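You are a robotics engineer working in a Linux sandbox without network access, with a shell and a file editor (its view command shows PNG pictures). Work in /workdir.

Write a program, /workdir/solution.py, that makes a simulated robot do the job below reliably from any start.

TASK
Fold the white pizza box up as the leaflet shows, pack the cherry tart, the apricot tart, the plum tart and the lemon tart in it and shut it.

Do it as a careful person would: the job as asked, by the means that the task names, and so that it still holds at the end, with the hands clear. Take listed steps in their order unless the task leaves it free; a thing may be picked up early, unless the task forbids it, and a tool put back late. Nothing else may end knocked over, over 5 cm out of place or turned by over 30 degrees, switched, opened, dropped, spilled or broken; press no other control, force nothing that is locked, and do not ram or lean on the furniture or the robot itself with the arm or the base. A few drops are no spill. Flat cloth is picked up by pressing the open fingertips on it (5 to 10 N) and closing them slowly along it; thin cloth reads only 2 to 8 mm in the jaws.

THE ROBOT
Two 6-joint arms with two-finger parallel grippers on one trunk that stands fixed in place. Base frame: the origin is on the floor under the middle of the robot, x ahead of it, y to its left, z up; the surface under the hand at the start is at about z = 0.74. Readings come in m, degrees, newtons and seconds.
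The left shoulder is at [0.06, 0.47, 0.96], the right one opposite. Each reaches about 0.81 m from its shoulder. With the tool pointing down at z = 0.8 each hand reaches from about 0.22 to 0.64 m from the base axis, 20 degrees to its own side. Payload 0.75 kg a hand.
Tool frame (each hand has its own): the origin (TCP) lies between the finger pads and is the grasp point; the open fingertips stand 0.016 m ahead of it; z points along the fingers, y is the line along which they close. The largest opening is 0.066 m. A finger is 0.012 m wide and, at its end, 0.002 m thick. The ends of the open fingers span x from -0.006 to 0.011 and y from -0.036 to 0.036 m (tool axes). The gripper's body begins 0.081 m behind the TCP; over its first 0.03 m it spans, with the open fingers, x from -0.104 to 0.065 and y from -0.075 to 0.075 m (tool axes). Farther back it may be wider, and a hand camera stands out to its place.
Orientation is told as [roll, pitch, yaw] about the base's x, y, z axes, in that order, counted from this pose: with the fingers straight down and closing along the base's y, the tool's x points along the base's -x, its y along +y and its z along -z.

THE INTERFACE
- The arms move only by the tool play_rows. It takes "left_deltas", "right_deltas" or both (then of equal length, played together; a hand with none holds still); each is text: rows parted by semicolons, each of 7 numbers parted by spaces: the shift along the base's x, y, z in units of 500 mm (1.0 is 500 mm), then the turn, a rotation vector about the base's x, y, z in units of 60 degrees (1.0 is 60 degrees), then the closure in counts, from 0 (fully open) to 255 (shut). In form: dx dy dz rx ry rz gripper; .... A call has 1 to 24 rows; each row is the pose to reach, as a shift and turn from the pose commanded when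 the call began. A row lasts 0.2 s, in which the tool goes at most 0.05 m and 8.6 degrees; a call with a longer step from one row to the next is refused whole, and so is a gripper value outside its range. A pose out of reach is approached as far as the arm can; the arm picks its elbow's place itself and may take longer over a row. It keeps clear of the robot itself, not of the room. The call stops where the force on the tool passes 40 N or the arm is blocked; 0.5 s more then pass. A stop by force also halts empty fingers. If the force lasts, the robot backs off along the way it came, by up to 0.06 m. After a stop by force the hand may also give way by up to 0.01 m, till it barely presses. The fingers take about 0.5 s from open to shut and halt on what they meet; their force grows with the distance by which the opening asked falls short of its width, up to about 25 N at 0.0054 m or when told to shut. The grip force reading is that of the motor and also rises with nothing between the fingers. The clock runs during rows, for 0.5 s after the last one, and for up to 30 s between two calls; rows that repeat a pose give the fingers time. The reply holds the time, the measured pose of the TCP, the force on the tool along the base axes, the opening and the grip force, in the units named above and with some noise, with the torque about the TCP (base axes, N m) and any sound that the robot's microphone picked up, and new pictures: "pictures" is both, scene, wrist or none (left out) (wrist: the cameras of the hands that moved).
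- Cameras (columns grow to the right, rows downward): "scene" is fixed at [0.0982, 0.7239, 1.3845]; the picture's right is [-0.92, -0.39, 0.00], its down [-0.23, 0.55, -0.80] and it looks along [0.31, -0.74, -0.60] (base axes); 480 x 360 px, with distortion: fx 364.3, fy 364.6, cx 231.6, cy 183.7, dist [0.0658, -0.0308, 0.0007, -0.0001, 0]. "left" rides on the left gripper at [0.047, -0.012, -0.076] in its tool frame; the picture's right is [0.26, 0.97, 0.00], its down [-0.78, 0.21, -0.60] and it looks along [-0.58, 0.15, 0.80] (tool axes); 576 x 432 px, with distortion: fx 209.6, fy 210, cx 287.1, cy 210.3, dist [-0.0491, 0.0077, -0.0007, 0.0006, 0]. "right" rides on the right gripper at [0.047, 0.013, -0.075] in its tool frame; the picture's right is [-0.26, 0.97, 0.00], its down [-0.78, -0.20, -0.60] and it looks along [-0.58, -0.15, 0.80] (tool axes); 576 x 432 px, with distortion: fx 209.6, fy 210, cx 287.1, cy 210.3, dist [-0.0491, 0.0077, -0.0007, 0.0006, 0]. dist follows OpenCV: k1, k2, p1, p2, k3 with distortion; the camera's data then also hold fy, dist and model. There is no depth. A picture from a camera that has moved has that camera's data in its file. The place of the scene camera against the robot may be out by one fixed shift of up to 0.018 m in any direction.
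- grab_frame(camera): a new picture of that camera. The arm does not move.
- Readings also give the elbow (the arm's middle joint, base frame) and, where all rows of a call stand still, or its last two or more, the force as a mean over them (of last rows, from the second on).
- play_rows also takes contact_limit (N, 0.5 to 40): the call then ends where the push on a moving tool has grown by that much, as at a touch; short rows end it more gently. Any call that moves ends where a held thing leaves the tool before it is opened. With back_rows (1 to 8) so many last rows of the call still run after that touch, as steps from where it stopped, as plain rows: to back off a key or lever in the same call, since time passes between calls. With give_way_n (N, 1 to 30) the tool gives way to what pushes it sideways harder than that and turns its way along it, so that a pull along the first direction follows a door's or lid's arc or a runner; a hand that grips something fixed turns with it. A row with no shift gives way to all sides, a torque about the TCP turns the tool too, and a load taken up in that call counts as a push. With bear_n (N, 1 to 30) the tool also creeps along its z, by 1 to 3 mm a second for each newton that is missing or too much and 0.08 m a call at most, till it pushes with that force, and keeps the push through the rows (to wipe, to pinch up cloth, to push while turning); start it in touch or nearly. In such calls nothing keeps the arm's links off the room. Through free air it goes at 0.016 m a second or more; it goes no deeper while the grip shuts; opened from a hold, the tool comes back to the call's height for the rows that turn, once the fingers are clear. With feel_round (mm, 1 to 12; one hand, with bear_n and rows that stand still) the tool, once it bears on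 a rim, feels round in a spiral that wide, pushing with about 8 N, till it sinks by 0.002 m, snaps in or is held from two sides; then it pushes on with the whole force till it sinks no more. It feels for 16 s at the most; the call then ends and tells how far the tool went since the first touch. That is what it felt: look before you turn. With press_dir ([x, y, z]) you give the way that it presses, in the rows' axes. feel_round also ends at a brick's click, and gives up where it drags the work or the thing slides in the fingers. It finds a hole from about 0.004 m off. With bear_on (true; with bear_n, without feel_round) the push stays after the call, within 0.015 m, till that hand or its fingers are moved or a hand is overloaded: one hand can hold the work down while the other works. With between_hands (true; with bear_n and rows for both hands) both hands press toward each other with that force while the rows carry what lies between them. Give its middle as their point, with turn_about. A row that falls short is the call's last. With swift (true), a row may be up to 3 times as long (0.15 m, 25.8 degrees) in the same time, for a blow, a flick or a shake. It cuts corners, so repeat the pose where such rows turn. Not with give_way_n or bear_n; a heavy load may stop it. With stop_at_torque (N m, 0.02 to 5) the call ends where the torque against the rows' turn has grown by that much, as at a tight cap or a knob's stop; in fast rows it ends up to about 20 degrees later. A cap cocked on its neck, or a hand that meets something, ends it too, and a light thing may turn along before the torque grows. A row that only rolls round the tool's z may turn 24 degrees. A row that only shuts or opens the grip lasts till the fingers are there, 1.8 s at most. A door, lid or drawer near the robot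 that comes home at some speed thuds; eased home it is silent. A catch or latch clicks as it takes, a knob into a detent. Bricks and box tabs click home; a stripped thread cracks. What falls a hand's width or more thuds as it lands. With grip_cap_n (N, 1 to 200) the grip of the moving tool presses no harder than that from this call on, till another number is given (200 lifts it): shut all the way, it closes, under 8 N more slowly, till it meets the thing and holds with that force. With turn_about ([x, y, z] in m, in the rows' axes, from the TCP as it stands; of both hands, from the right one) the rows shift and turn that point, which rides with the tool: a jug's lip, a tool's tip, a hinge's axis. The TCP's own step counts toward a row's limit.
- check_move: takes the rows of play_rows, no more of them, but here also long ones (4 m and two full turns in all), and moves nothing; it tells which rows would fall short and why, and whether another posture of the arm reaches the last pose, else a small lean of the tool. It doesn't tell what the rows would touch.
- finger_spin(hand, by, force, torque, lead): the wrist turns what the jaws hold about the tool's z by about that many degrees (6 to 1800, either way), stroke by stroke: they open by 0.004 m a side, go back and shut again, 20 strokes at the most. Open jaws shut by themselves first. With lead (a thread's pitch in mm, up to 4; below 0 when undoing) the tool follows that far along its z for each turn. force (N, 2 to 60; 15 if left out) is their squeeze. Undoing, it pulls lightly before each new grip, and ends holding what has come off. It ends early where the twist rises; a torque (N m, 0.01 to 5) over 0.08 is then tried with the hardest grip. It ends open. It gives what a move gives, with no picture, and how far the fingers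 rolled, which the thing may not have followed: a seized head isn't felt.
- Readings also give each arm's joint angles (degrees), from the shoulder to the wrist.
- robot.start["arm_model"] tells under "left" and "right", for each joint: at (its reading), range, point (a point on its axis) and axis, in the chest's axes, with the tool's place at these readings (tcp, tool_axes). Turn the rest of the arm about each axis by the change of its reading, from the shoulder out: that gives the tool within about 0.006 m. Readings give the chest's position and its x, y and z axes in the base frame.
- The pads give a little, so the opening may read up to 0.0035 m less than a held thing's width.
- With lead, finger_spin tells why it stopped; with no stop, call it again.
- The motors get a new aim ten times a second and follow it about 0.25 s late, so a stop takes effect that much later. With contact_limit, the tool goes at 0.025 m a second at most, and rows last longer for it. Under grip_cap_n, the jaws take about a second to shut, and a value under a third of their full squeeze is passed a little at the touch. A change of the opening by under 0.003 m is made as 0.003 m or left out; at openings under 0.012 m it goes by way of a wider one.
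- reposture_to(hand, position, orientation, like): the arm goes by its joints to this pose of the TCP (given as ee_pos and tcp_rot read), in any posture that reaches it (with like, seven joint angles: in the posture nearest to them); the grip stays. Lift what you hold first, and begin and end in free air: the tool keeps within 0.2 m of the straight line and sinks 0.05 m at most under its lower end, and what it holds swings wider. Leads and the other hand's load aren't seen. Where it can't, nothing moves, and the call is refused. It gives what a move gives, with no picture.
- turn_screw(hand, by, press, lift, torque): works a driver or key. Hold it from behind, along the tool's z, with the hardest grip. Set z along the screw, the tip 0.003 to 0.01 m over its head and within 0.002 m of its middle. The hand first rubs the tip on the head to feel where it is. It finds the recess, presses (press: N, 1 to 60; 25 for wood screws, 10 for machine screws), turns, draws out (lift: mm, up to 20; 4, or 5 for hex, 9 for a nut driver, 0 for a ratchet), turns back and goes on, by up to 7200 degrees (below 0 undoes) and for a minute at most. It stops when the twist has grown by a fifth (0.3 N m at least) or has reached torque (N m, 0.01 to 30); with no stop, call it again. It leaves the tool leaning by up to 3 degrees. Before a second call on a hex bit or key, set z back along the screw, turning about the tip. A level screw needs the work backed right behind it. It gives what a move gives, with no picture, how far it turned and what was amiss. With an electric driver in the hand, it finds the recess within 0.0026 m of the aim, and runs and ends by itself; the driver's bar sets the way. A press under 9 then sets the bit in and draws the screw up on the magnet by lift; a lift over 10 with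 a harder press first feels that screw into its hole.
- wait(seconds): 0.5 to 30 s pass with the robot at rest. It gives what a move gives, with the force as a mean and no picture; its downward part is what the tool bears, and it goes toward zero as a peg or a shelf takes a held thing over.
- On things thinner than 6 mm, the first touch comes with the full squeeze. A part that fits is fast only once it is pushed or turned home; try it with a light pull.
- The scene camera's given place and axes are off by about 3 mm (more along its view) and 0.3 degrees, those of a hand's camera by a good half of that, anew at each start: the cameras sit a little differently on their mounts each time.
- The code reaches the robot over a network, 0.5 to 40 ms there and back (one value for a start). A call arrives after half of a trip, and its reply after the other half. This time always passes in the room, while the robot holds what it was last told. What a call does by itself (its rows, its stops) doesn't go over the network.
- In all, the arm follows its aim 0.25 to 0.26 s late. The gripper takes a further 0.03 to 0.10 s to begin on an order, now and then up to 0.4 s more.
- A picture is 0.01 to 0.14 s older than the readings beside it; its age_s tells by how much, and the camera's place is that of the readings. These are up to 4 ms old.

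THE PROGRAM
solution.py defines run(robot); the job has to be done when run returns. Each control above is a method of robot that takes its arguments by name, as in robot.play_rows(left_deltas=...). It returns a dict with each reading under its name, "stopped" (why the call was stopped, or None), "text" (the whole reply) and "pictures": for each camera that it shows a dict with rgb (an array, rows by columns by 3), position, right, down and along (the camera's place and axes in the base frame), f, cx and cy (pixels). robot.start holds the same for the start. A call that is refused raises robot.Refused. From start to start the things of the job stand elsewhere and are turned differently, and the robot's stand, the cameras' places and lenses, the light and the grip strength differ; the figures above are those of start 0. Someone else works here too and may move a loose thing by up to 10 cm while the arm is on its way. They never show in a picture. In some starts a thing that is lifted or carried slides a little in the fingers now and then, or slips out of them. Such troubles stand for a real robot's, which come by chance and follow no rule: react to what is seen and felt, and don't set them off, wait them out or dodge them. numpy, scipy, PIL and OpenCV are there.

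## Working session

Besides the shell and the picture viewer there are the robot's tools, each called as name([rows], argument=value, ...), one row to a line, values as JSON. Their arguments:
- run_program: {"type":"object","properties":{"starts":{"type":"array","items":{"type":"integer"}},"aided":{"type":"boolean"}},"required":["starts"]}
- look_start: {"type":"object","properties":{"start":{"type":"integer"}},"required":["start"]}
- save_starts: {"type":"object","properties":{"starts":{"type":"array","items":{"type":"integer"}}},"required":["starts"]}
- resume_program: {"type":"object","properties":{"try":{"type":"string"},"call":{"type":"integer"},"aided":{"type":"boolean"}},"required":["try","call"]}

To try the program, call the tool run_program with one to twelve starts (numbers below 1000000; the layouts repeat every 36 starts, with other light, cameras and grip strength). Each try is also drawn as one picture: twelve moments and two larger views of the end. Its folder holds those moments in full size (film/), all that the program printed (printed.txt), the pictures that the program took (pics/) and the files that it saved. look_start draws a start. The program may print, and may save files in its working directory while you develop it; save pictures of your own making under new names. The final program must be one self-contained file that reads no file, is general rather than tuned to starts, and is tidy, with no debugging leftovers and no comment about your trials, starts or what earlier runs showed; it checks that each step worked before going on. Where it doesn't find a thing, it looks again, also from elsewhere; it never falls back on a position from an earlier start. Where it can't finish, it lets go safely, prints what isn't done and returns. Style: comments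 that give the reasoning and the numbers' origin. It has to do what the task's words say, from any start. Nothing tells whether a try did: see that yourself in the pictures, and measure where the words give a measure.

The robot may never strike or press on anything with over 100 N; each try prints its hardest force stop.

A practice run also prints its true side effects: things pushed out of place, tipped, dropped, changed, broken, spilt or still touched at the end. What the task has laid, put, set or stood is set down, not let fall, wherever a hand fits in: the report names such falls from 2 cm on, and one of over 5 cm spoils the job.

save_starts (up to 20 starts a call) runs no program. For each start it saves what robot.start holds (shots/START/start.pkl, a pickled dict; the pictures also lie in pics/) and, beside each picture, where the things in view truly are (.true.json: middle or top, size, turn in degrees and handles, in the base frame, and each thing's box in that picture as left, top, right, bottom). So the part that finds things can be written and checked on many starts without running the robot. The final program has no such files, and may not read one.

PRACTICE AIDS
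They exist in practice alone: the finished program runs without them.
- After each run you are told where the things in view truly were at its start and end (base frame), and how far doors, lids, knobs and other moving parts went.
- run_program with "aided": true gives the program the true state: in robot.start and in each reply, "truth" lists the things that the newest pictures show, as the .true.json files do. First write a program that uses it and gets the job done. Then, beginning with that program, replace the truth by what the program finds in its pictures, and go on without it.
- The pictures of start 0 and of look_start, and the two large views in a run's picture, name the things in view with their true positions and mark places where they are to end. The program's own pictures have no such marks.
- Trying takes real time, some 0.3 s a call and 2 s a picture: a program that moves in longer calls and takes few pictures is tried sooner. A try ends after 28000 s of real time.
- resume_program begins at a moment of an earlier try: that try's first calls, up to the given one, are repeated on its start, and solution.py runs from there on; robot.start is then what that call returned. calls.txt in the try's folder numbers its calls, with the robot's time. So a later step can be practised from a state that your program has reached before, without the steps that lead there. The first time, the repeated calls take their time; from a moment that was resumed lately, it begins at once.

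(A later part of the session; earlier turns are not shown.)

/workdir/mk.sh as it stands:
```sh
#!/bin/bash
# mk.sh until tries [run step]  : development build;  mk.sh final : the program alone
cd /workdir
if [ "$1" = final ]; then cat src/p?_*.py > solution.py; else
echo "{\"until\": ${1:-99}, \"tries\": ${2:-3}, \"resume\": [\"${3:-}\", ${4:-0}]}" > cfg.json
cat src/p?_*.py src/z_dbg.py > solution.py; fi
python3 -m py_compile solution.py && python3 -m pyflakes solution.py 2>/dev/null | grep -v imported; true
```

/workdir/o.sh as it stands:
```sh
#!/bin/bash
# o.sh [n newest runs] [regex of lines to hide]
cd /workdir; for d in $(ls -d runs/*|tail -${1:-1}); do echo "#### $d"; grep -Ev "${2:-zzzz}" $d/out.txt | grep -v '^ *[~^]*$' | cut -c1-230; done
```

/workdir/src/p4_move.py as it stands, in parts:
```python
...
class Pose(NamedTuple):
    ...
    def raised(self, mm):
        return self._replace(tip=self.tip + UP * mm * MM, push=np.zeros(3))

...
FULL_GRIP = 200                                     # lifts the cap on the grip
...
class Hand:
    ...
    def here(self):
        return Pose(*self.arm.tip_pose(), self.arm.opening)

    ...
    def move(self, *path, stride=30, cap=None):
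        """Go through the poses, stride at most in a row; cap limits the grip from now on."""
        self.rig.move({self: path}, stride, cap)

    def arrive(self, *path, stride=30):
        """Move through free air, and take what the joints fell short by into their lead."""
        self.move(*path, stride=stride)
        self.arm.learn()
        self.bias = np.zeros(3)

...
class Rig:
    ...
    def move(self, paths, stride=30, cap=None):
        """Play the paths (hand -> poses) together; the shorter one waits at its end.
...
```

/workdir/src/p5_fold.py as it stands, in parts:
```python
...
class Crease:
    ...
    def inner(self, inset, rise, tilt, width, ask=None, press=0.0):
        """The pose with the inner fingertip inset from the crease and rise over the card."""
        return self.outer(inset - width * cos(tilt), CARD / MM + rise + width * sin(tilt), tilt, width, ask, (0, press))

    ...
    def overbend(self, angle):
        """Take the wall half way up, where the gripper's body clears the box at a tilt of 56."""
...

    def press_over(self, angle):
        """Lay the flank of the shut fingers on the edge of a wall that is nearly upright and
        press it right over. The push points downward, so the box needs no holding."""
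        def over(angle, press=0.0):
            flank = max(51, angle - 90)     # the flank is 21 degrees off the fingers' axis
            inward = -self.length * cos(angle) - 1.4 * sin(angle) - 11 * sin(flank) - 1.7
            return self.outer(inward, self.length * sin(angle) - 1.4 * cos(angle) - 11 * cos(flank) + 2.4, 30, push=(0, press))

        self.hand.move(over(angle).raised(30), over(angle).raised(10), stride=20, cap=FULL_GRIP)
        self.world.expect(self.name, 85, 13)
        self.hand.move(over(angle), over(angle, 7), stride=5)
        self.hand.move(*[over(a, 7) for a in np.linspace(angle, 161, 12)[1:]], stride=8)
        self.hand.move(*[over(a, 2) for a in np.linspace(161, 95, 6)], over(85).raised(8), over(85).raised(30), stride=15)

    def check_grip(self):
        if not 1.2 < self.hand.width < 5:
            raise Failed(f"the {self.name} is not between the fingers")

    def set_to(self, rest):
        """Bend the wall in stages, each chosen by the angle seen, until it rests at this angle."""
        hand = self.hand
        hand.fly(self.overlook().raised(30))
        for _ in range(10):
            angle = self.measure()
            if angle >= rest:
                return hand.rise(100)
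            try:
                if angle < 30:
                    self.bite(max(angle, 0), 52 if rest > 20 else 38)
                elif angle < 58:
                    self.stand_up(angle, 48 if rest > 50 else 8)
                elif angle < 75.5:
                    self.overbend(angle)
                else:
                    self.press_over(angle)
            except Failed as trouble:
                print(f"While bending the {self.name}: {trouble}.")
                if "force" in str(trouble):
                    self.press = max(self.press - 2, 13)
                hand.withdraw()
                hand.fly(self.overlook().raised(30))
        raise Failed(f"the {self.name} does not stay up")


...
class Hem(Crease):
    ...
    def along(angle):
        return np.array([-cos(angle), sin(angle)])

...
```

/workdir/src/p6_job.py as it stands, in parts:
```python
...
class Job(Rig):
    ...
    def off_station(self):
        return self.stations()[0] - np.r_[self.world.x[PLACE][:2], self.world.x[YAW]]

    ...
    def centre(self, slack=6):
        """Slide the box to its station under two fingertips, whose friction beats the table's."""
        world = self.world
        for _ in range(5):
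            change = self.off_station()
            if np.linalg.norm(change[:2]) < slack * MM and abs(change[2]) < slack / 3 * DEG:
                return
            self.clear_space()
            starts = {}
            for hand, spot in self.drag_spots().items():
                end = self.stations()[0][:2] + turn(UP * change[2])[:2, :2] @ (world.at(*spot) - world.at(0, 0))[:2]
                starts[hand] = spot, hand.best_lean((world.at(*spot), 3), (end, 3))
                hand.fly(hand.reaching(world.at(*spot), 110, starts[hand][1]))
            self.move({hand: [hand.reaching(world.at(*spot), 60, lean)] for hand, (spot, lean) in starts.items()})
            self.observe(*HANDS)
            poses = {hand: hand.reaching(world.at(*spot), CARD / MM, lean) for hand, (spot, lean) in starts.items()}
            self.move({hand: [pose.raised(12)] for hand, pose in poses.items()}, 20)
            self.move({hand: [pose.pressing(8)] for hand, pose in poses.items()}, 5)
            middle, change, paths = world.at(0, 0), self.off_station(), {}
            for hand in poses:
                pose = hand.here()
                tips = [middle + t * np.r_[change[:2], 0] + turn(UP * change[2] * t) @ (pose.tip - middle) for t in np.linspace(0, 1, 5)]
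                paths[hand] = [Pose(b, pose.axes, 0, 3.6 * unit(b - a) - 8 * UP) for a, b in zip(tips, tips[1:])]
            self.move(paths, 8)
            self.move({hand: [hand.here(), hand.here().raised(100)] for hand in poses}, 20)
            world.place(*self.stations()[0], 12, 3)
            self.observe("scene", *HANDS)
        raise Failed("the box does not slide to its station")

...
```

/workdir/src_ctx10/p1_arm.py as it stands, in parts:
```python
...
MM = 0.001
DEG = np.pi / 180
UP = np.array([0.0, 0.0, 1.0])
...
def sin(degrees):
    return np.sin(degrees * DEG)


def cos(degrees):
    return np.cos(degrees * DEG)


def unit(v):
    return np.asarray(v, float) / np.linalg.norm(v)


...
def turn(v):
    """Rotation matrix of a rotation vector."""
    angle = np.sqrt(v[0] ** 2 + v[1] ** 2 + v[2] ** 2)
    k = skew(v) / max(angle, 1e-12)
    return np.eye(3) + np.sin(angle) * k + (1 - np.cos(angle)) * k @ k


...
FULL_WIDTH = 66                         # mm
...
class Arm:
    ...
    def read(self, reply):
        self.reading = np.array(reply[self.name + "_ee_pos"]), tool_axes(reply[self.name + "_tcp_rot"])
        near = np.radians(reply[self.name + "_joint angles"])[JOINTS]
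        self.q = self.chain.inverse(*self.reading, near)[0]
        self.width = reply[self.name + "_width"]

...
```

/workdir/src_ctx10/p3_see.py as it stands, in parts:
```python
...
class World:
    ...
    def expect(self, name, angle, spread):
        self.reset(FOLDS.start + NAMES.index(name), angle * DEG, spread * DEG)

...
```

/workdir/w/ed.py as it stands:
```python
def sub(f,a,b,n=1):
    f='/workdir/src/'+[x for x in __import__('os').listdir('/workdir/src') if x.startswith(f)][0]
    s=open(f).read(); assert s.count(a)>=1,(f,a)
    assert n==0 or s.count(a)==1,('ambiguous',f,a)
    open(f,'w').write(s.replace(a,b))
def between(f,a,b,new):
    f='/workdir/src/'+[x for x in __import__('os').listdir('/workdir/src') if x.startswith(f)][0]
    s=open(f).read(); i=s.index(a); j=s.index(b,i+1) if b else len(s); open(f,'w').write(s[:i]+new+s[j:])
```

```bash
cd /workdir; python3 w/tips.py 095 lr 411-414 423-426 435-438| cut -c1-130; python3 w/tips.py 092 lr 18-20 30-32 | cut -c1-130; cat w/tips.py
```

```text
411 centre  l (  -1.9  218.2  10.4) (  -1.9  218.2  10.4) w0.0 z[  7 -12] F[-3  6 -1] miss[-1.8  3.1 -3.5] L-0.8 r (  -1.0  -31.3 
412 centre  l (  -2.8  219.9   3.8) (  -2.8  219.9   3.8) w0.0 z[  7 -12] F[-10  16  22] miss[-2.8  4.9  1.8] L-0.8 r (  -2.4  -33
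413 centre  l (  60.0  226.7   4.3) (  60.0  226.7   4.3) w0.0 z[  7 -12] F[-3 -7  8] miss[-3.1 -3.8  0.5] L-0.8 r (  12.8  -17.6 
414 centre  l (  60.1  226.6 103.5) (  60.1  226.6 103.5) w0.0 z[  7 -13] F[ 2 -4 -2] miss[ 0.1 -0.1 -0.8] L-0.8 r (  15.0  -17.5 
423 centre  l (  -3.9  216.8  10.0) (  -3.9  216.8  10.0) w0.0 z[  9 -11] F[-4  4 -2] miss[-3.9  1.8 -3.9] L-0.8 r (  -1.0  -31.1 
424 centre  l (  -4.8  218.9   3.9) (  -4.8  218.9   3.9) w0.0 z[  8 -11] F[-10  11  18] miss[-4.7  3.9  2. ] L-0.8 r (  -2.1  -32
425 centre  l (  10.1  218.7   4.3) (  10.1  218.7   4.3) w0.0 z[  8 -11] F[-8  0  6] miss[-5.2 -3.1  0.5] L-0.8 r ( -23.6  -29.8 
426 centre  l (   8.8  217.3 105.8) (   8.8  217.3 105.8) w0.0 z[  8 -12] F[ 2 -4  0] miss[-1.2 -1.5  1.5] L-0.8 r ( -20.6  -31.2 
435 centre  l (  -2.4  218.7   9.7) (  -2.4  218.7   9.7) w0.0 z[  9 -11] F[-3  2 -2] miss[-2.4  3.7 -4.3] L-0.8 r (   0.8  -30.1 
436 centre  l (  -2.6  219.4   3.8) (  -2.6  219.4   3.8) w0.0 z[  9 -11] F[-11  13  20] miss[-2.6  4.4  1.8] L-0.8 r (  -0.8  -32
437 centre  l (   4.4  220.4   4.1) (   4.4  220.4   4.1) w0.0 z[  9 -11] F[-8 -3  9] miss[-4.1 -2.8  0.3] L-0.8 r ( -18.7  -29.7 
438 centre  l (   5.5  220.8 105.6) (   5.5  220.8 105.6) w0.0 z[  9 -11] F[-4  4 -1] miss[1.1 0.4 1.6] L-0.8 r ( -17.2  -28.5 105
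18 centre  l (   2.9  213.2  13.3) (   2.9  213.2  13.3) w0.0 z[ 11 -11] F[ 9 -6 -1] miss[ 2.9 -1.8 -1.5] L0.0 r (  -0.7 -115.0  1
19 centre  l (   1.1  215.1   4.5) (   1.1  215.1   4.5) w0.0 z[ 11 -10] F[-1  1 10] miss[1.1 0.1 1.7] L0.0 r (  -1.1 -116.9   5.9
20 centre  l (   0.7  281.8   5.0) (   0.7  281.8   5.0) w0.0 z[ 11 -11] F[ 1 -3  9] miss[ 0.8 -0.3  0.5] L0.0 r ( -22.4  -54.4   
30 centre  l (   1.1  215.9  12.6) (   1.1  215.9  12.6) w0.0 z[12 -9] F[-2  1 -3] miss[ 1.1  0.9 -2.2] L0.0 r (  -0.8 -116.2  11.
31 centre  l (   0.0  217.6   4.3) (   0.0  217.6   4.3) w0.0 z[11 -9] F[ 1  0 17] miss[0.  2.6 1.5] L0.0 r (  -1.8 -117.3   5.7) 
32 centre  l (  -1.8  232.8   4.9) (  -1.8  232.8   4.9) w0.0 z[11 -9] F[ 6 -8  5] miss[ 0.2 -1.6  0.6] L0.0 r ( -16.1 -102.4   6.
exec(open('/workdir/w/lib.py').read())
# tips.py RUN hand a-b ... : fingertips in the box frame as believed
D=load(sys.argv[1]); hs=[h for h in HANDS if h[0] in sys.argv[2]]
for a in sys.argv[3:]:
    lo,_,hi=a.partition('-')
    for n in range(int(lo),int(hi or lo)+1):
        if n-D['base']>len(D['log']): break
        e=D['log'][n-D['base']-1]
        if 'left_ee_pos' not in e['rep']: continue
        W=world_at(D,n); txt=''
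        for h in hs:
            if len(hs)>1 and h+'_deltas' not in e['args'] and e['args'].get('hand')!=h: continue
            arm=W.arms[h]; p,R=arm.tip_pose(); B=W.box_axes(); g=arm.tip_pose(e['state']['goal'][h])[0]
            f=lambda v:'(%6.1f %6.1f %5.1f)'%tuple(v)
            txt+=' %s %s %s w%.1f z%s F%s miss%s L%.1f'%(h[0],f(W.local(p-R[:,1]*arm.width/2)),f(W.local(p+R[:,1]*arm.width/2)),arm.width/MM,np.round(np.degrees(np.arcsin((B.T@R[:,2])[:2]))).astype(int),np.round(B.T@e['rep'][h+'_wrist_force']).astype(int),np.round(B.T@(p-g)/MM,1),e['state']['level'][h])
        print(n,e['tag'].split('/')[-1],txt,(e['rep'].get('stopped') or '')[:30])
```

```bash
cd /workdir; python3 w/tips.py 095 lr 412-413 424-425 436-437 | sed -E 's/\) \([^)]*\) w0.0/)/g' | cut -c1-190; python3 w/tips.py 092 lr 19-20 31-32 | sed -E 's/\) \([^)]*\) w0.0/)/g' | cut -c1-190; ./o.sh 4 | grep -m6 "centre/observe"
```

```text
412 centre  l (  -2.8  219.9   3.8) z[  7 -12] F[-10  16  22] miss[-2.8  4.9  1.8] L-0.8 r (  -2.4  -33.1   5.7) z[11  9] F[-14 -11  15] miss[-2.4 -3.1  1.7] L1.2 
413 centre  l (  60.0  226.7   4.3) z[  7 -12] F[-3 -7  8] miss[-3.1 -3.8  0.5] L-0.8 r (  12.8  -17.6   5.9) z[12  9] F[-2 -3  4] miss[ 1.  -0.3  0.2] L1.2 
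424 centre  l (  -4.8  218.9   3.9) z[  8 -11] F[-10  11  18] miss[-4.7  3.9  2. ] L-0.8 r (  -2.1  -32.0   5.3) z[11  9] F[-3 -2 12] miss[-2.1 -2.1  1.3] L1.2 
425 centre  l (  10.1  218.7   4.3) z[  8 -11] F[-8  0  6] miss[-5.2 -3.1  0.5] L-0.8 r ( -23.6  -29.8   5.9) z[12  9] F[-1 -6  5] miss[ 1.6 -3.8  0.6] L1.2 
436 centre  l (  -2.6  219.4   3.8) z[  9 -11] F[-11  13  20] miss[-2.6  4.4  1.8] L-0.8 r (  -0.8  -32.4   5.4) z[11 10] F[-10 -11  11] miss[-0.8 -2.4  1.4] L1.2 
437 centre  l (   4.4  220.4   4.1) z[  9 -11] F[-8 -3  9] miss[-4.1 -2.8  0.3] L-0.8 r ( -18.7  -29.7   6.0) z[11 10] F[-2 -9  6] miss[ 1.6 -2.7  0.6] L1.2 
19 centre  l (   1.1  215.1   4.5) z[ 11 -10] F[-1  1 10] miss[1.1 0.1 1.7] L0.0 r (  -1.1 -116.9   5.9) z[12  8] F[-3 -2 17] miss[-1.1 -1.9  3.1] L0.0 
20 centre  l (   0.7  281.8   5.0) z[ 11 -11] F[ 1 -3  9] miss[ 0.8 -0.3  0.5] L0.0 r ( -22.4  -54.4   6.1) z[12  8] F[ 3 -8 10] miss[ 4.2 -5.5  0.2] L0.0 
31 centre  l (   0.0  217.6   4.3) z[11 -9] F[ 1  0 17] miss[0.  2.6 1.5] L0.0 r (  -1.8 -117.3   5.7) z[10 10] F[-7 -9 18] miss[-1.8 -2.3  2.9] L0.0 
32 centre  l (  -1.8  232.8   4.9) z[11 -9] F[ 6 -8  5] miss[ 0.2 -1.6  0.6] L0.0 r ( -16.1 -102.4   6.4) z[11 10] F[ 1 -5  9] miss[ 1.2 -2.3  0.6] L0.0 
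17   centre/observe lr q0.65 box 410 -118 -1.8 err -0.2 6.8 0.2 play 0.09
24   centre/observe slr q0.68 box 403 -68 -3.6 err -2.8 7.5 0.4 play 0.21
29   centre/observe lr q0.81 box 405 -68 -3.7 err -1.3 8.4 0.3 play 0.13
36   centre/observe slr q0.72 box 398 -56 -5.0 err -2.8 7.7 -0.0 play 0.17
41   centre/observe lr q0.74 box 400 -56 -4.9 err -1.4 8.5 0.1 play 0.08
48   centre/observe slr q0.70 box 395 -52 -5.8 err -2.5 8.3 0.2 play 0.16
```

```bash
cd /workdir; cat > w/e1.py <<'EOF'
exec(open('w/ed.py').read())
between('p5', '    def press_over(self', '    def check_grip', '''    def fold_over(self):
        """Pin the card with the inner fingertip, just beyond the wall's reach, and shut the outer
        finger on the wall until it lies almost flat. So nothing pushes the box along."""
        hand, inset = self.hand, self.length + 2

        def at(tilt, width, press):
            return self.inner(inset, 0, tilt, width, press=press)

        def closed(angle):
            # the outer fingertip keeps about 25 mm up the wall
            gap = np.array([inset + 25 * cos(angle) + 1.4 * sin(angle), 25 * sin(angle) - 1.4 * cos(angle) - 1.4])
            return at(np.arctan2(gap[1], gap[0]) / DEG, np.linalg.norm(gap), self.press - 3)

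        hand.arrive(at(12, FULL_WIDTH, 0).raised(45), at(12, FULL_WIDTH, 0).raised(30), stride=20)
        hand.move(at(12, FULL_WIDTH, 0).raised(10), stride=10, cap=FULL_GRIP)
        self.world.expect(self.name, 85, 13)
        hand.move(at(12, FULL_WIDTH, 6), at(12, FULL_WIDTH, self.press - 3), stride=4)
        way = [at(22, 54, self.press - 3), *map(closed, (110, 125, 138, 148, 156, 163))]
        hand.move(*way, way[-1], way[-1], stride=6)
        hand.move(*way[-2::-2], at(16, 62, 6), at(12, FULL_WIDTH, 0).raised(4), stride=8)
        hand.move(at(12, FULL_WIDTH, 0).raised(35), stride=15)

''')
sub('p5', '''                elif angle < 75.5:
                    self.overbend(angle)
                else:
                    self.press_over(angle)''', '''                elif angle < 65 or rest < 80:
                    self.overbend(angle)
                else:
                    self.fold_over()''')
between('p6', '            middle, change, paths = ', '            self.move(paths, 8)', '''            middle, change, paths = world.at(0, 0), self.off_station(), {}
            # The fingertips turn with the box, as they would otherwise hold it from turning.
            ts = np.linspace(0, 1, 3 + int((np.linalg.norm(change[:2]) + 0.2 * abs(change[2])) / (7 * MM)))
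            for hand in poses:
                pose = hand.here()
                tips = [middle + t * np.r_[change[:2], 0] + turn(UP * change[2] * t) @ (pose.tip - middle) for t in ts]
                paths[hand] = [Pose(b, pose.axes @ turn(-UP * change[2] * t), 0, 3.6 * unit(b - a) - 8 * UP)
                               for a, b, t in zip(tips, tips[1:], ts[1:])]
''')
sub('p6', 'self.move(paths, 8)', 'self.move(paths, 10)')
EOF
python3 w/e1.py; grep -n "press_over" w/mock.py; sed -i 's/press_over/fold_over/g' w/mock.py; ./mk.sh 99 2 094 8; python3 w/mock.py 50 8 2>&1 | tail -4; grep -n "fold_over" -B3 -A3 w/mock.py | head -40
```

```text
   (7, 'lock', 'r') [ 90.  50. 161.]
   (7, 'press_home', 'r') [ 88.  56. 167.]
   (7, 'unhold', 'l') [ 71.  50. 155.]
   (11, 'swing_ear', 'l') [ 68.  25. 169.]
```

resume_program(try="094_start8", call=302, aided=true)

```text
start 8: the program ran to its end; ended at 1394 s after 542 calls; force stops 2, the hardest at 40 N; side effects: none; picture: runs/096_start8/film.png
truly, at the start (base frame, m): white pizza box middle [0.41, -0.125, 0.741], turned -2.0 degrees; cherry tart middle [0.361, 0.388, 0.751], turned -47.0 degrees; white pizza box inside top [0.41, -0.123, 0.743], turned -2.0 degrees; apricot tart middle [0.45, -0.415, 0.751], turned 57.0 degrees; plum tart middle [0.538, 0.393, 0.751], turned 169.0 degrees; lemon tart middle [0.56, -0.455, 0.751], turned -56.0 degrees; white pizza box inner wall middle [0.403, -0.3, 0.741], turned to 0.0 degrees (shut 90.0, open 0.0); white pizza box wall top middle [0.404, -0.273, 0.741], turned to -0.0 degrees (shut 90.0, open 0.0); white pizza box front wall middle [0.405, -0.246, 0.741], turned to -0.0 degrees (shut 90.0, open 0.0); white pizza box right front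 ear middle [0.52, -0.252, 0.741], turned to -0.0 degrees (shut 90.0, open 0.0); white pizza box left front ear middle [0.289, -0.243, 0.741], turned to -0.0 degrees (shut 90.0, open 0.0); white pizza box left back ear middle [0.299, -0.001, 0.741], turned to 0.0 degrees (shut 90.0, open 0.0); white pizza box left lid wing middle [0.313, 0.118, 0.741], turned to 0.0 degrees (shut 90.0, open 0.0); white pizza box back wall middle [0.414, -0.004, 0.741], turned to -0.0 degrees (shut 90.0, open 0.0); white pizza box lid middle [0.418, 0.111, 0.741], turned to 0.0 degrees (shut 90.0, open 0.0); white pizza box right side middle [0.525, -0.129, 0.741], turned to 0.0 degrees (shut 90.0, open 0.0)
truly, at the end (base frame, m): white pizza box inside top [0.42, -0.04, 0.743], turned 0.0 degrees; white pizza box wall top middle [0.419, -0.135, 0.79], turned to 83.2 degrees (shut 90.0, open 0.0); white pizza box front wall middle [0.419, -0.138, 0.766], turned to 89.4 degrees (shut 90.0, open 0.0); white pizza box inner wall middle [0.419, -0.131, 0.767], turned to 95.9 degrees (shut 90.0, open 0.0); white pizza box back wall middle [0.421, 0.055, 0.766], turned to 90.0 degrees (shut 90.0, open 0.0)
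truly, parts that move: white pizza box inner wall turns from 90 (shut) to 0 (open) degrees: 0 at the start, 0 to 96 on the way, 95.9 at the end; white pizza box wall top turns from 90 (shut) to 0 (open) degrees: -0 at the start, -0 to 83.2 on the way, 83.2 at the end; white pizza box front wall turns from 90 (shut) to 0 (open) degrees: -0 at the start, -0 to 89.4 on the way, 89.4 at the end; white pizza box right front ear turns from 90 (shut) to 0 (open) degrees: -0 at the start, -0 to 89.7 on the way, 89.6 at the end; white pizza box left front ear turns from 90 (shut) to 0 (open) degrees: -0 at the start, -0 to 89.6 on the way, 89.6 at the end; white pizza box left back ear turns from 90 (shut) to 0 (open) degrees: 0 at the start, 0 to 164.5 on the way, 89.6 at the end; white pizza box left lid wing turns from 90 (shut) to 0 (open) degrees: 0 at the start, 0 to 160 on the way, 89.7 at the end; white pizza box back wall turns from 90 (shut) to 0 (open) degrees: -0 at the start, -0.3 to 90.5 on the way, 90 at the end
```

```bash
cd /workdir; ./o.sh 1 | sed 's/top=[^ ]* inner=[^ ]*//'
```

```text
#### runs/096_start8
== STEP 8 folding the lid's wings call 302 t494 real 0 level 0.0 1.2
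320   centre/observe lr q0.63 box 410 -55 -6.3 err -3.6 8.1 -0.3  play 0.11
327   centre/observe slr q0.61 box 403 -39 -2.5 err -4.0 8.6 0.5  play 0.07
333   measure/observe ll q0.72 box 405 -40 -2.6 err -2.5 8.3 0.4 inner=90.7~3(?96.0) play 0.15
342 STOPPED ['set_to', 'bite'] stopped in row 4 (left hand): the held thing left the tool; the commanded pose is now the measured one
While bending the wing+: stopped in row 4 (left hand): the held thing left the tool; the commanded pose is now the measured one.
350   measure/observe ll q0.76 box 404 -38 -3.3 err -2.6 8.0 0.7 inner=90.8~3(?96.0) wing+=20.4~1(22.3) play 0.12
365   measure/observe ll q0.71 box 403 -39 -3.5 err -2.6 8.3 0.5 inner=90.9~3(?96.0) wing+=38.4~1(40.6) play 0.15
377   measure/observe ll q0.65 box 400 -39 -3.0 err -2.3 7.9 0.0  wing+=67.1~0(67.9) play 0.13
388   measure/observe ll q0.25 box 392 -44 -0.0 err -1.7 8.9 -1.0  wing+=75.5~2(67.8) play 0.15
388   measure/observe ll q0.55 box 393 -45 1.2 err -1.2 8.4 0.2  wing+=67.2~1(67.8) play 0.12
399   measure/observe ll q0.58 box 386 -50 4.8 err -0.9 8.2 -0.2  be+=77.1~2(73.0) wing+=68.3~1(67.8) play 0.13
410   measure/observe ll q0.04 box 381 -51 4.5 err 2.6 13.8 -4.5  be+=77.3~2(73.0) wing+=85.0~13(67.8) play 0.13
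410   measure/observe ll q0.62 box 377 -56 9.1 err -0.5 8.6 0.1  be+=77.4~2(73.0) wing+=67.1~1(67.8) play 0.16
421   measure/observe ll q0.04 box 379 -58 10.0 err 11.6 11.4 -2.0  be+=77.5~2(73.0) wing+=103.3~3(67.8) play 0.19
421   measure/observe ll q0.64 box 367 -60 12.3 err -0.4 8.8 0.3  be+=77.6~2(73.0) wing+=67.6~1(67.8) play 0.18
432   measure/observe ll q0.63 box 360 -65 15.5 err -0.4 8.6 0.5  fe-=89.5~4(?89.6) fe+=89.5~4(?89.6) be+=77.6~2(72.9) wing+=67.8~0(67.8) play 0.16
443   measure/observe ll q0.07 box 354 -71 16.0 err -0.1 10.5 -2.0  fe-=89.5~4(?89.6) fe+=89.4~4(?89.6) be+=77.4~2(72.9) wing+=87.1~1(67.8) play 0.17
443   measure/observe ll q0.36 box 353 -72 18.0 err -0.7 9.0 0.0  fe-=89.5~4(?89.6) fe+=89.5~4(?89.6) be+=77.6~2(72.9) wing+=70.5~1(67.8) play 0.19
While folding the lid's wings: the box is not where it was.
454   <module>/find_box_again slr q0.66 box 352 -72 18.6 err -2.2 9.3 0.6  fe-=89.5~4(?89.6) fe+=89.5~4(?89.6) be+=77.7~2(?72.9) wing+=65.4~1(67.8) play 0.09
454   <module>/find_box_again slr q0.50 box 353 -72 18.4 err -0.6 9.0 0.4  fe-=89.5~4(?89.6) fe+=89.2~3(?89.6) be+=77.6~2(?72.9) wing+=75.5~3(67.8) play 0.08
459   centre/observe lr q0.67 box 352 -71 18.3 err -2.3 10.1 0.3  fe-=89.5~4(89.6) fe+=89.5~4(?89.6) be+=77.7~2(72.9) play 0.13
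466   centre/observe slr q0.81 box 396 -43 4.5 err -3.4 9.7 0.5  fe-=89.5~4(89.6) fe+=89.5~4(?89.6) be+=77.6~2(72.9) play 0.12
471   centre/observe lr q0.56 box 396 -43 4.4 err -3.3 10.5 0.4  fe-=89.6~4(89.6) fe+=89.5~4(?89.6) be+=77.7~2(?72.9) play 0.22
478   centre/observe slr q0.67 box 403 -39 2.3 err -3.2 9.8 0.3 top=83.2~3(83.1) fe-=90.1~4(89.6) fe+=89.5~4(?89.6) be+=77.7~3(?72.9) play 0.23
484   measure/observe ll q0.60 box 404 -39 2.2 err -1.9 9.5 0.2 top=83.1~4(?83.1) fe-=90.1~4(?89.6) fe+=89.5~4(89.6) be+=77.5~2(72.9) play 0.17
495   measure/observe ll q0.68 box 397 -43 4.9 err -1.6 9.7 -0.1 top=83.1~4(?83.1) fe-=90.1~4(?89.6) fe+=89.5~4(?89.6) be+=77.7~2(72.8) wing+=68.9~0(69.3) play 0.17
506   measure/observe ll q0.39 box 389 -48 7.3 err -1.0 10.0 -0.7 top=83.2~4(83.1) fe-=90.1~4(?89.6) fe+=89.5~4(?89.6) be+=78.0~2(72.8) wing+=72.8~1(69.3) play 0.22
517   measure/observe ll q0.62 box 384 -52 9.0 err -0.5 9.6 -0.0  fe-=90.1~4(?89.6) fe+=89.5~5(?89.6) be+=78.3~2(72.8) wing+=76.9~1(76.9) play 0.25
528   measure/observe ll q0.70 box 380 -54 10.9 err 0.8 9.7 -0.1  fe-=90.2~4(?89.6) fe+=89.5~5(?89.6) be+=78.3~2(72.8) wing+=81.1~0(80.5) play 0.26
539   measure/observe ll q0.69 box 375 -58 12.6 err 1.5 8.9 0.6  fe-=90.2~5(?89.6) fe+=89.5~5(?89.6) be+=78.4~2(72.8) wing+=84.9~0(84.7) play 0.19
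550   measure/observe ll q0.74 box 373 -61 13.9 err 1.3 8.6 -0.1  fe-=90.2~5(?89.6) fe+=89.5~5(?89.6) be+=78.2~2(72.8) wing+=88.2~0(88.0) play 0.18
== STEP 9 folding the lid's wings call 551 t896 real 246 level 1.4 1.2
556   centre/observe lr q0.72 box 370 -60 13.7 err -1.8 9.6 -0.3  fe-=90.2~5(89.6) fe+=89.5~5(?89.6) be+=78.2~2(?72.8) play 0.15
563   centre/observe slr q0.76 box 399 -41 4.3 err -3.1 10.1 0.3  fe-=90.2~5(89.6) fe+=89.6~5(?89.6) be+=78.2~2(72.8) play 0.08
569   measure/observe ll q0.63 box 400 -41 4.2 err -1.6 9.8 0.2  fe-=90.2~5(?89.6) fe+=89.6~5(?89.6) be+=78.3~2(72.8) play 0.16
575 STOPPED ['set_to', 'bite'] stopped in row 4 (left hand): the force on the tool passed its limit at 40 N (the readings are from after the 
While bending the wing-: stopped in row 4 (left hand): the force on the tool passed its limit at 40 N (the readings are from after the stop); the commanded pose is now the measured one.
583   measure/observe ll q0.68 box 406 -45 3.8 err -2.9 9.7 -0.2  fe-=90.2~5(?89.6) wing-=0.0~1(0.2) fe+=89.6~5(?89.6) be+=78.4~2(72.7) play 0.14
598   measure/observe ll q0.72 box 410 -49 3.4 err -2.4 9.0 -0.6  fe-=90.2~5(?89.6) wing-=23.9~1(24.8) fe+=89.6~5(?89.6) be+=78.4~2(72.7) play 0.18
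612   measure/observe ll q0.19 box 400 -47 3.6 err 6.4 5.9 1.6  fe-=90.2~5(?89.6) wing-=56.4~1(59.8) fe+=89.6~5(?89.6) be+=78.7~2(72.7) play 0.24
612   measure/observe ll q0.54 box 392 -45 2.3 err -1.6 7.8 0.3  fe-=90.2~5(?89.6) wing-=59.1~1(59.8) fe+=89.6~5(?89.6) be+=78.6~2(72.7) play 0.22
622   measure/observe ll q0.62 box 392 -45 2.3 err -1.7 8.5 0.3  fe-=90.2~5(?89.6) wing-=75.4~1(76.2) fe+=89.6~6(?89.6) be+=78.6~2(72.7) play 0.20
627 STOPPED ['set_to', 'fold_over'] stopped in row 4 (left hand): the force on the tool passed its limit at 40 N (the readings are from after the 
While bending the wing-: stopped in row 4 (left hand): the force on the tool passed its limit at 40 N (the readings are from after the stop); the commanded pose is now the measured one.
635   measure/observe ll q0.60 box 402 -52 -0.0 err -3.1 10.1 -0.0  fe-=90.2~5(?89.6) wing-=85.1~0(85.4) fe+=89.6~6(?89.6) be+=78.6~2(72.7) play 0.18
646   measure/observe ll q0.70 box 408 -56 -0.1 err -3.0 9.4 -0.1  fe-=90.2~6(?89.6) wing-=89.5~0(89.8) fe+=89.6~6(?89.6) be+=78.6~2(72.6) play 0.22
== STEP 10 folding the lid's flap call 647 t1057 real 331 level -0.2 1.2
652   centre/observe lr q0.61 box 408 -55 0.2 err -2.5 10.3 0.2  fe-=90.2~6(?89.6) fe+=89.6~6(?89.6) be+=78.6~2(?72.6) play 0.08
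659   centre/observe slr q0.62 box 405 -42 0.6 err -3.8 10.4 -0.4 top=80.5~4(83.1) fe-=91.2~5(89.6) fe+=89.6~6(?89.6) be+=78.6~2(?72.6) play 0.13
665   measure/observe ll q0.88 box 407 -44 0.8 err -1.8 8.3 -0.2 top=80.5~4(83.1) fe-=91.2~5(?89.6) fe+=89.6~6(?89.6) be+=78.7~2(72.6) play 0.12
680   measure/observe ll q0.83 box 408 -49 0.5 err -1.7 8.0 0.5  flap=25.1~1(25.2) fe-=91.3~5(?89.6) fe+=89.6~6(?89.6) be+=78.7~3(72.6) play 0.09
694   measure/observe ll q0.45 box 409 -48 0.6 err -3.5 -10.6 0.6  flap=23.8~4(68.6) fe-=91.3~5(?89.6) fe+=89.6~6(?89.6) be+=78.7~3(72.5) play 0.18
705   measure/observe ll q0.45 box 412 -41 0.3 err -2.7 2.4 0.3  flap=64.7~1(68.6) fe-=91.2~5(?89.6) fe+=89.6~6(?89.6) be+=78.7~3(72.3) play 0.21
== STEP 11 setting the back ears square call 706 t1155 real 403 level -0.9 1.2
714   fold_ears/observe lr q0.70 box 414 -32 0.6 err -2.8 7.6 -0.4  fe-=91.2~5(89.6) fe+=89.6~6(?89.6) be+=78.0~2(72.3) play 0.16
718   swing_ear/observe l q0.70 box 414 -32 0.5 err -2.6 8.4 -0.5  fe-=91.2~6(89.6) be-=89.7~3(85.9) fe+=89.6~6(?89.6) be+=77.9~2(72.3) play 0.17
722   swing_ear/observe l q0.69 box 416 -33 -0.8 err -3.3 8.0 0.2  fe-=91.2~6(?89.6) fe+=89.6~6(89.7) be+=90.1~1(89.5) play 0.16
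== STEP 12 raising the back wall and the lid call 723 t1183 real 425 level -0.9 1.2
726   raise_lid/observe l q0.48 box 418 -33 -0.3 err -1.1 8.0 0.7  fe-=91.1~6(89.6) fe+=89.6~7(?89.7) play 0.11
731   raise_lid/observe lr q0.63 box 416 -32 -0.6 err -2.6 8.8 0.4  back=14.9~1(?0.0) fe-=91.2~6(89.6) fe+=89.6~7(?89.7) play 0.12
739   raise_lid/observe sr q0.48 box 417 -32 -0.2 err -2.4 8.9 0.8 top=80.1~3(83.1) back=32.1~2(?0.0) fe-=91.2~6(89.6) fe+=89.6~7(?89.7) play 0.12
== STEP 13 packing the cherry tart call 741 t1221 real 460 level -0.9 1.2
755   pack/observe ls q0.62 box 415 -32 -0.5 err -3.6 9.5 0.5 top=80.1~3(83.1) fe-=91.2~6(89.6) fe+=89.6~7(89.6) play 0.09
== STEP 14 packing the apricot tart call 760 t1254 real 483 level -0.9 1.2
771   pack/observe rs q0.57 box 416 -31 -0.3 err -2.7 9.8 0.7 top=80.4~3(83.1) fe-=91.1~6(89.6) fe+=89.7~7(89.6) play 0.11
== STEP 15 packing the plum tart call 776 t1280 real 498 level -0.9 1.2
788   pack/observe ls q0.60 box 417 -32 -0.4 err -2.0 9.1 0.6 top=80.2~3(83.1) fe-=91.1~6(89.6) fe+=89.2~7(?89.6) play 0.13
== STEP 16 packing the lemon tart call 793 t1310 real 516 level -0.9 1.2
805   pack/observe rs q0.68 box 417 -32 -0.6 err -2.3 9.3 0.4 top=81.1~3(83.1) fe-=91.1~6(?89.6) fe+=89.2~7(?89.6) play 0.13
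== STEP 17 shutting the lid call 810 t1337 real 533 level -0.9 1.2
815   shut/observe sr q0.82 box 417 -31 -0.7 err -2.4 10.2 0.3 top=80.6~3(83.1) fe-=91.1~6(?89.6) fe+=90.2~4(?89.6) play 0.12
822   shut/observe sr q0.71 box 416 -31 -0.7 err -3.4 10.4 0.3 lid=58.2~2(57.7) fe-=91.1~6(?89.6) fe+=90.1~4(?89.6) play 0.03
840   shut/observe slr q0.69 box 416 -31 -0.5 err -4.1 10.2 -0.5  back=88.4~1(90.0) lid=89.6~1(92.1) flap=86.0~4(?88.2) fe-=91.3~6(?89.6) fe+=90.1~5(?89.6) play 0.15
DONE 840 pics 122 real 570 {'front': 89, 'top': 83, 'inner': 96, 'back': 90, 'lid': 92, 'flap': 88, 'side-': 89, 'fe-': 90, 'be-': 90, 'wing-': 90, 'side+': 89, 'fe+': 90, 'be+': 90, 'wing+': 88}
```

View /workdir/runs/096_start8/film.png

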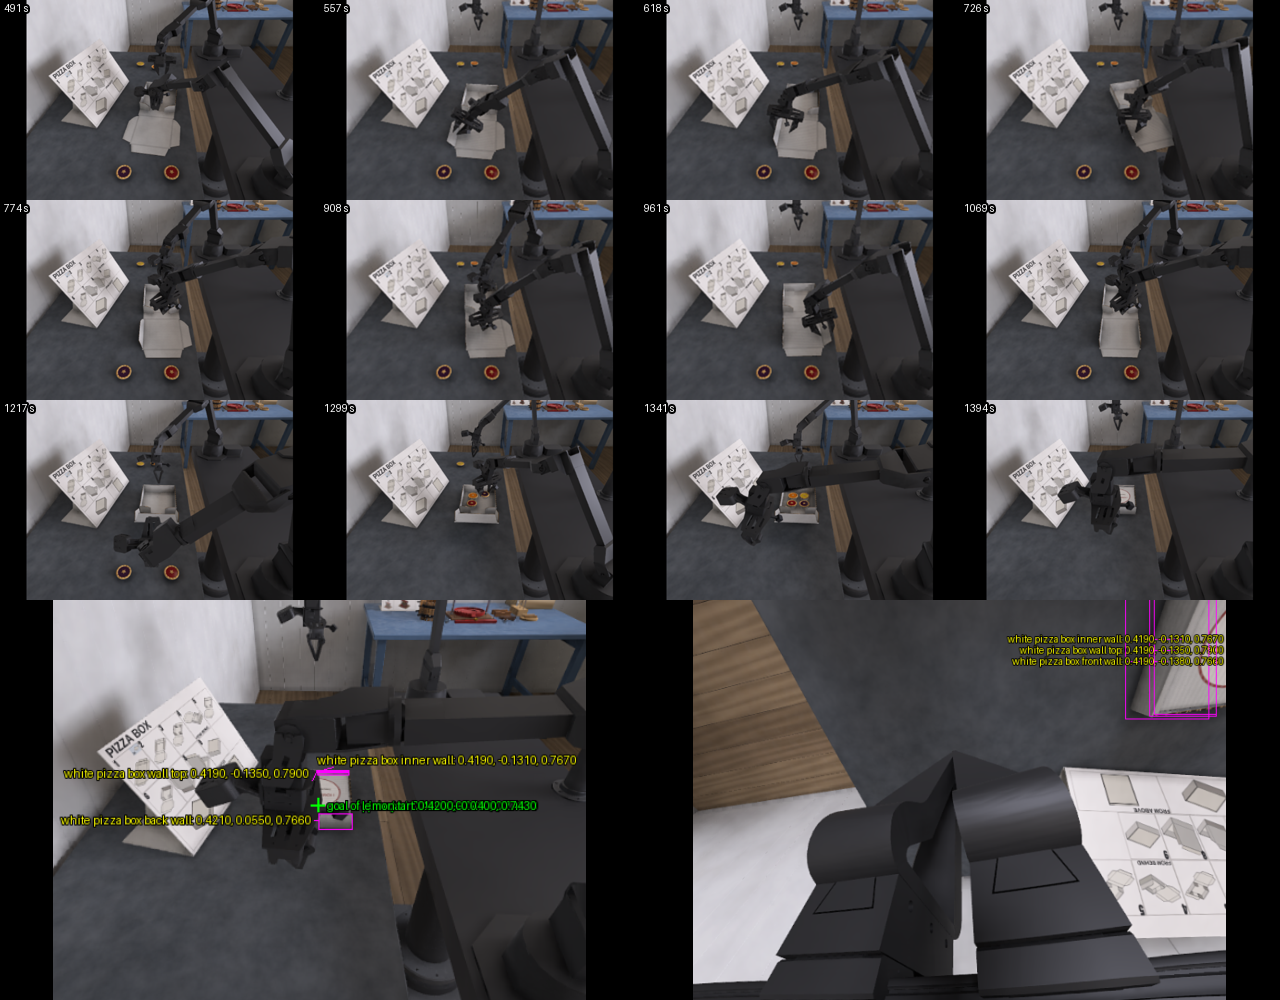

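```bash
cd /workdir; cp -r src src_ok096; python3 w/tips.py 096 l 378-383 507-512 540-545 623-627 636-641 | cut -c1-130
```

```text
378 fold_over  l (  40.8  260.4  30.9) ( 105.5  260.1  44.1) w66.0 z[12  0] F[ 4 -2 -4] miss[-3.9  0.3 -3.5] L1.4 
379 fold_over  l (  44.6  259.2  15.4) ( 109.1  259.4  29.2) w66.0 z[12  0] F[ 0  0 -1] miss[-0.2 -0.7  1.3] L1.4 
380 fold_over  l (  43.7  259.7   2.9) ( 107.5  259.9  16.1) w65.1 z[12  0] F[-5  3 12] miss[-1.4 -0.2 -1.5] L1.4 
381 fold_over  l (  47.3  261.9   3.2) (  67.5  262.0  11.1) w21.7 z[21  0] F[ 4  2 12] miss[ 3.3  1.9 -0.6] L1.4 
382 fold_over  l (  45.7  258.3   8.2) ( 110.1  258.4  22.2) w66.0 z[12  0] F[-2  0 -3] miss[ 0.8 -1.7  0.2] L1.4 
383 fold_over  l (  46.9  258.2  37.5) ( 111.5  258.2  51.4) w66.0 z[12  0] F[ 2  0 -2] miss[ 2.1 -1.8 -1.6] L1.4 
507 fold_over  l (  42.6  257.8  34.0) ( 106.9  257.7  47.6) w65.7 z[12  0] F[-5  4 -1] miss[-2.3 -2.3 -0.2] L1.4 
508 fold_over  l (  43.4  260.9  14.3) ( 107.6  260.6  27.9) w65.7 z[12  0] F[-3  1 -1] miss[-1.6  0.7  0.1] L1.4 
509 fold_over  l (  42.4  262.3   3.3) ( 106.8  262.0  16.5) w65.7 z[12  0] F[-8  8 19] miss[-2.4  2.1 -1.2] L1.4 
510 fold_over  l (  48.6  261.4   4.1) (  67.2  261.5  11.5) w20.1 z[22  0] F[ 2  3 15] miss[3.8 1.4 0.1] L1.4 
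511 fold_over  l (  44.5  257.8   6.7) ( 109.1  257.8  20.4) w66.0 z[12  0] F[-1  0 -4] miss[-0.3 -2.2 -1.5] L1.4 
512 fold_over  l (  44.6  257.1  38.6) ( 109.1  257.1  52.5) w66.0 z[12  0] F[ 5 -6 -1] miss[-0.2 -2.9 -0.5] L1.4 
540 fold_over  l (  41.4  262.5  32.7) ( 106.1  262.3  46.1) w66.0 z[12  0] F[-1  2 -3] miss[-3.3  2.4 -1.6] L1.4 
541 fold_over  l (  44.3  258.8  13.5) ( 108.9  258.4  27.1) w66.0 z[12  0] F[-2  2 -2] miss[-0.5 -1.4 -0.7] L1.4 
542 fold_over  l (  43.8  261.1   2.6) ( 107.8  260.7  16.0) w65.4 z[12  0] F[-2  4 15] miss[-1.3  0.9 -1.7] L1.4 
543 fold_over  l (  44.9  262.1   3.4) (  63.1  262.2  10.4) w19.5 z[21  0] F[-2  5 13] miss[-0.1  2.1 -0.9] L1.4 
544 fold_over  l (  44.4  258.6   5.0) ( 109.0  258.4  18.6) w66.0 z[12  0] F[  7 -10  -4] miss[-0.3 -1.5 -3.2] L1.4 
545 fold_over  l (  46.6  257.2  39.3) ( 111.0  257.2  53.5) w66.0 z[12  0] F[ 4 -7 -2] miss[ 1.7 -2.8  0.4] L1.4 
623 fold_over  l (-112.6  264.1  44.4) ( -48.2  264.4  29.7) w66.0 z[-13   1] F[-2  4 -4] miss[-3.3  4.2 -2.4] L-0.2 
624 fold_over  l (-108.4  260.8  26.5) ( -43.9  260.5  12.6) w66.0 z[-12   0] F[ 1 -3 -2] miss[1.  0.7 0.1] L-0.2 
625 fold_over  l (-108.4  262.3  16.7) ( -45.0  262.4   3.2) w64.8 z[-12   0] F[-7  7 14] miss[0.4 2.4 0.5] L-0.2 
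626 fold_over  l ( -65.7  260.6  10.5) ( -47.5  260.5   3.4) w19.5 z[-21   0] F[-11   6  11] miss[-2.5  0.5  0.7] L-0.2 
627 fold_over  l ( -78.8  259.7  25.1) ( -45.1  259.8   3.4) w40.0 z[-33   0] F[10 -6  6] miss[15.1 -0.3  0.8] L-0.2 stopped in ro
636 fold_over  l (-111.9  262.9  44.1) ( -47.8  263.1  29.8) w65.7 z[-13   0] F[-7  5 -2] miss[-2.8  3.  -2.5] L-0.2 
637 fold_over  l (-108.8  258.2  25.6) ( -44.5  258.0  12.2) w65.7 z[-12   0] F[-4  1 -2] miss[ 0.4 -1.9 -0.5] L-0.2 
638 fold_over  l (-108.2  259.9  16.1) ( -45.0  259.7   3.0) w64.5 z[-12   0] F[-7  5 14] miss[ 0.5 -0.2  0.1] L-0.2 
639 fold_over  l ( -64.9  258.1  10.4) ( -46.7  258.1   3.3) w19.5 z[-21   0] F[-7  4 11] miss[-1.7 -1.9  0.7] L-0.2 
640 fold_over  l (-108.3  257.9  20.5) ( -43.9  258.2   7.3) w65.7 z[-12   0] F[ 5 -6 -2] miss[ 1.  -2.   0.5] L-0.2 
641 fold_over  l (-108.3  259.0  53.0) ( -44.0  258.9  39.6) w65.7 z[-12   0] F[ 0 -1 -2] miss[ 1.  -1.1  1.8] L-0.2 
```

```bash
cd /workdir; python3 w/tips.py 096 l 335-343 572-575 586-593 601-607 683-689 | cut -c1-130
```

```text
335 seat  l (  78.3  261.6   2.6) ( 129.0  261.6  -0.7) w50.8 z[-4  0] F[-24   9   9] miss[-2.3  1.6 -0.9] L0.0 
336 seat  l (  86.1  261.3   2.0) ( 125.4  261.3  -0.2) w39.4 z[-3  0] F[-19   9   6] miss[-0.2  1.3 -0.7] L-0.2 
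337 bite  l (  86.4  261.6   1.9) ( 125.5  261.6  -0.0) w39.1 z[-3  0] F[-16   7  17] miss[ 0.9  1.6 -0.6] L-0.2 
338 bite  l (  86.5  261.6   1.8) ( 125.2  261.6  -0.2) w38.7 z[-3  0] F[ 6 -4 20] miss[ 0.8  1.6 -0.8] L-0.2 
339 bite  l (  86.2  262.0   2.3) ( 124.0  262.0   9.5) w38.4 z[11  0] F[ 0 -1 18] miss[-0.4  2.  -0.3] L-0.2 
340 bite  l (  87.2  262.3   2.8) ( 122.2  262.3  16.2) w37.5 z[21  0] F[ 2  0 20] miss[0.6 2.3 0.1] L-0.2 
341 bite  l (  87.4  261.7   4.3) ( 110.1  261.9  33.0) w36.6 z[52  0] F[-4  3 21] miss[0.1 1.8 1.4] L-0.2 
342 bite  l (  99.2  262.8   8.2) ( 102.0  262.8  10.1) w3.4 z[35  0] F[ 8 -5 -2] miss[-6.9  2.8 -6.1] L-0.2 stopped in row 4 (lef
343 withdraw  l (  95.2  255.5   8.8) ( 111.0  255.1  20.2) w19.5 z[36 -1] F[ 6 -5 -2] miss[ 2.5 -7.5  2.3] L-0.2 
572 seat  l (-127.2  263.7   0.7) ( -88.1  263.7   2.6) w39.1 z[3 1] F[-7 11  8] miss[-1.7  3.7 -0.1] L-0.1 
573 bite  l (-126.8  263.8   0.5) ( -87.8  263.7   2.4) w39.1 z[3 1] F[-3  5 24] miss[-0.2  3.7 -0.3] L-0.1 
574 bite  l (-126.5  263.7   0.6) ( -87.8  263.7   2.5) w38.7 z[3 0] F[-1  2 23] miss[ 0.   3.7 -0.2] L-0.1 
575 bite  l (-127.5  261.9   6.0) ( -86.1  262.1   2.7) w41.5 z[-5  1] F[ 4 -8  3] miss[ 0.   2.  -2.1] L-0.1 stopped in row 4 (le
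586 seat  l (-125.2  260.2   1.1) ( -87.2  260.2   3.1) w38.1 z[3 0] F[-2  2  4] miss[-0.3  0.2  0.3] L0.0 
587 bite  l (-124.9  260.3   0.6) ( -86.9  260.3   2.6) w38.1 z[3 0] F[-4  6 18] miss[ 0.3  0.3 -0.2] L0.0 
588 bite  l (-124.7  260.3   0.6) ( -87.0  260.4   2.5) w37.8 z[3 0] F[ 0  0 18] miss[ 0.4  0.3 -0.2] L0.0 
589 bite  l (-123.5  260.1   9.9) ( -86.7  260.1   2.9) w37.5 z[-11   0] F[ 0  0 18] miss[ 0.4  0.1 -0. ] L0.0 
590 bite  l (-121.7  260.0  16.1) ( -86.6  259.9   2.9) w37.5 z[-21   0] F[-6  5 19] miss[ 0.  -0.1 -0.1] L0.0 
591 bite  l (-108.2  259.7  32.2) ( -85.5  259.6   3.5) w36.6 z[-52   0] F[ 6 -3 16] miss[ 1.3 -0.4  0.3] L0.0 
592 bite  l (-127.6  258.5  24.2) ( -81.6  258.6   5.0) w49.9 z[-23   0] F[ 2 -1 -3] miss[ 1.  -1.4 -0.9] L0.0 
593 bite  l (-134.0  255.6  37.8) ( -81.0  255.4  38.1) w53.0 z[0 0] F[ 3 -7 -2] miss[ 1.4 -4.6 -0.6] L0.0 
601 seat  l (-122.6  261.0   1.0) ( -86.1  261.1   2.9) w36.6 z[3 0] F[0 1 5] miss[0.5 1.  0.3] L-0.2 
602 bite  l (-122.4  261.2   0.9) ( -85.9  261.2   2.8) w36.6 z[3 0] F[-9  9 16] miss[-0.1  1.2  0.2] L-0.2 
603 bite  l (-122.1  261.1   0.8) ( -85.8  261.1   2.7) w36.3 z[3 0] F[ 0  0 19] miss[0.1 1.1 0.1] L-0.2 
604 bite  l (-120.3  260.8   9.5) ( -88.4  260.7   3.3) w32.5 z[-11   1] F[-8  8 15] miss[-0.7  0.8  0.4] L-0.2 
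605 bite  l (-117.9  260.8  14.8) ( -87.9  260.7   3.2) w32.2 z[-21   1] F[-9  6 17] miss[0.6 0.7 0.6] L-0.2 
606 bite  l (-100.6  260.6  28.1) ( -86.5  260.6  10.4) w22.6 z[-51  -1] F[ 1  4 19] miss[4.3 0.6 4. ] L-0.2 
607 bite  l ( -92.1  262.9  80.0) ( -90.3  262.9  77.8) w2.8 z[-51  -1] F[-7  7 -2] miss[ 2.3  2.2 -0.4] L-0.2 
683 seat  l (   0.1  325.5   2.8) (   0.1  362.0   0.8) w36.6 z[ 0 -3] F[1 1 7] miss[ 0.1 -1.2  0.1] L-0.2 
684 bite  l (   0.4  325.6   2.5) (   0.4  362.2   0.7) w36.6 z[ 0 -3] F[-4  4 21] miss[ 0.4  0.9 -0.1] L-0.2 
685 bite  l (   0.5  325.6   2.6) (   0.6  361.8   0.8) w36.3 z[ 0 -3] F[-1  2 22] miss[0.6 0.7 0. ] L-0.2 
686 bite  l (   0.5  328.5   2.8) (   0.4  360.4   9.0) w32.5 z[ 0 11] F[-3  4 18] miss[ 0.5  1.  -0.2] L-0.2 
687 bite  l (   0.4  328.5   3.0) (   0.3  358.4  14.3) w31.9 z[ 0 21] F[ 1  1 19] miss[ 0.3 -0.2  0.2] L-0.2 
688 bite  l (   0.6  324.9  11.5) (   0.5  336.4  25.8) w18.3 z[ 1 51] F[-11   5  22] miss[ 0.5 -7.8  3.5] L-0.2 
689 bite  l (  -0.1  326.2  75.6) (  -0.1  327.6  77.3) w2.2 z[ 1 51] F[ 12 -14  -5] miss[-0.6 -3.8 -2.2] L-0.2 
```

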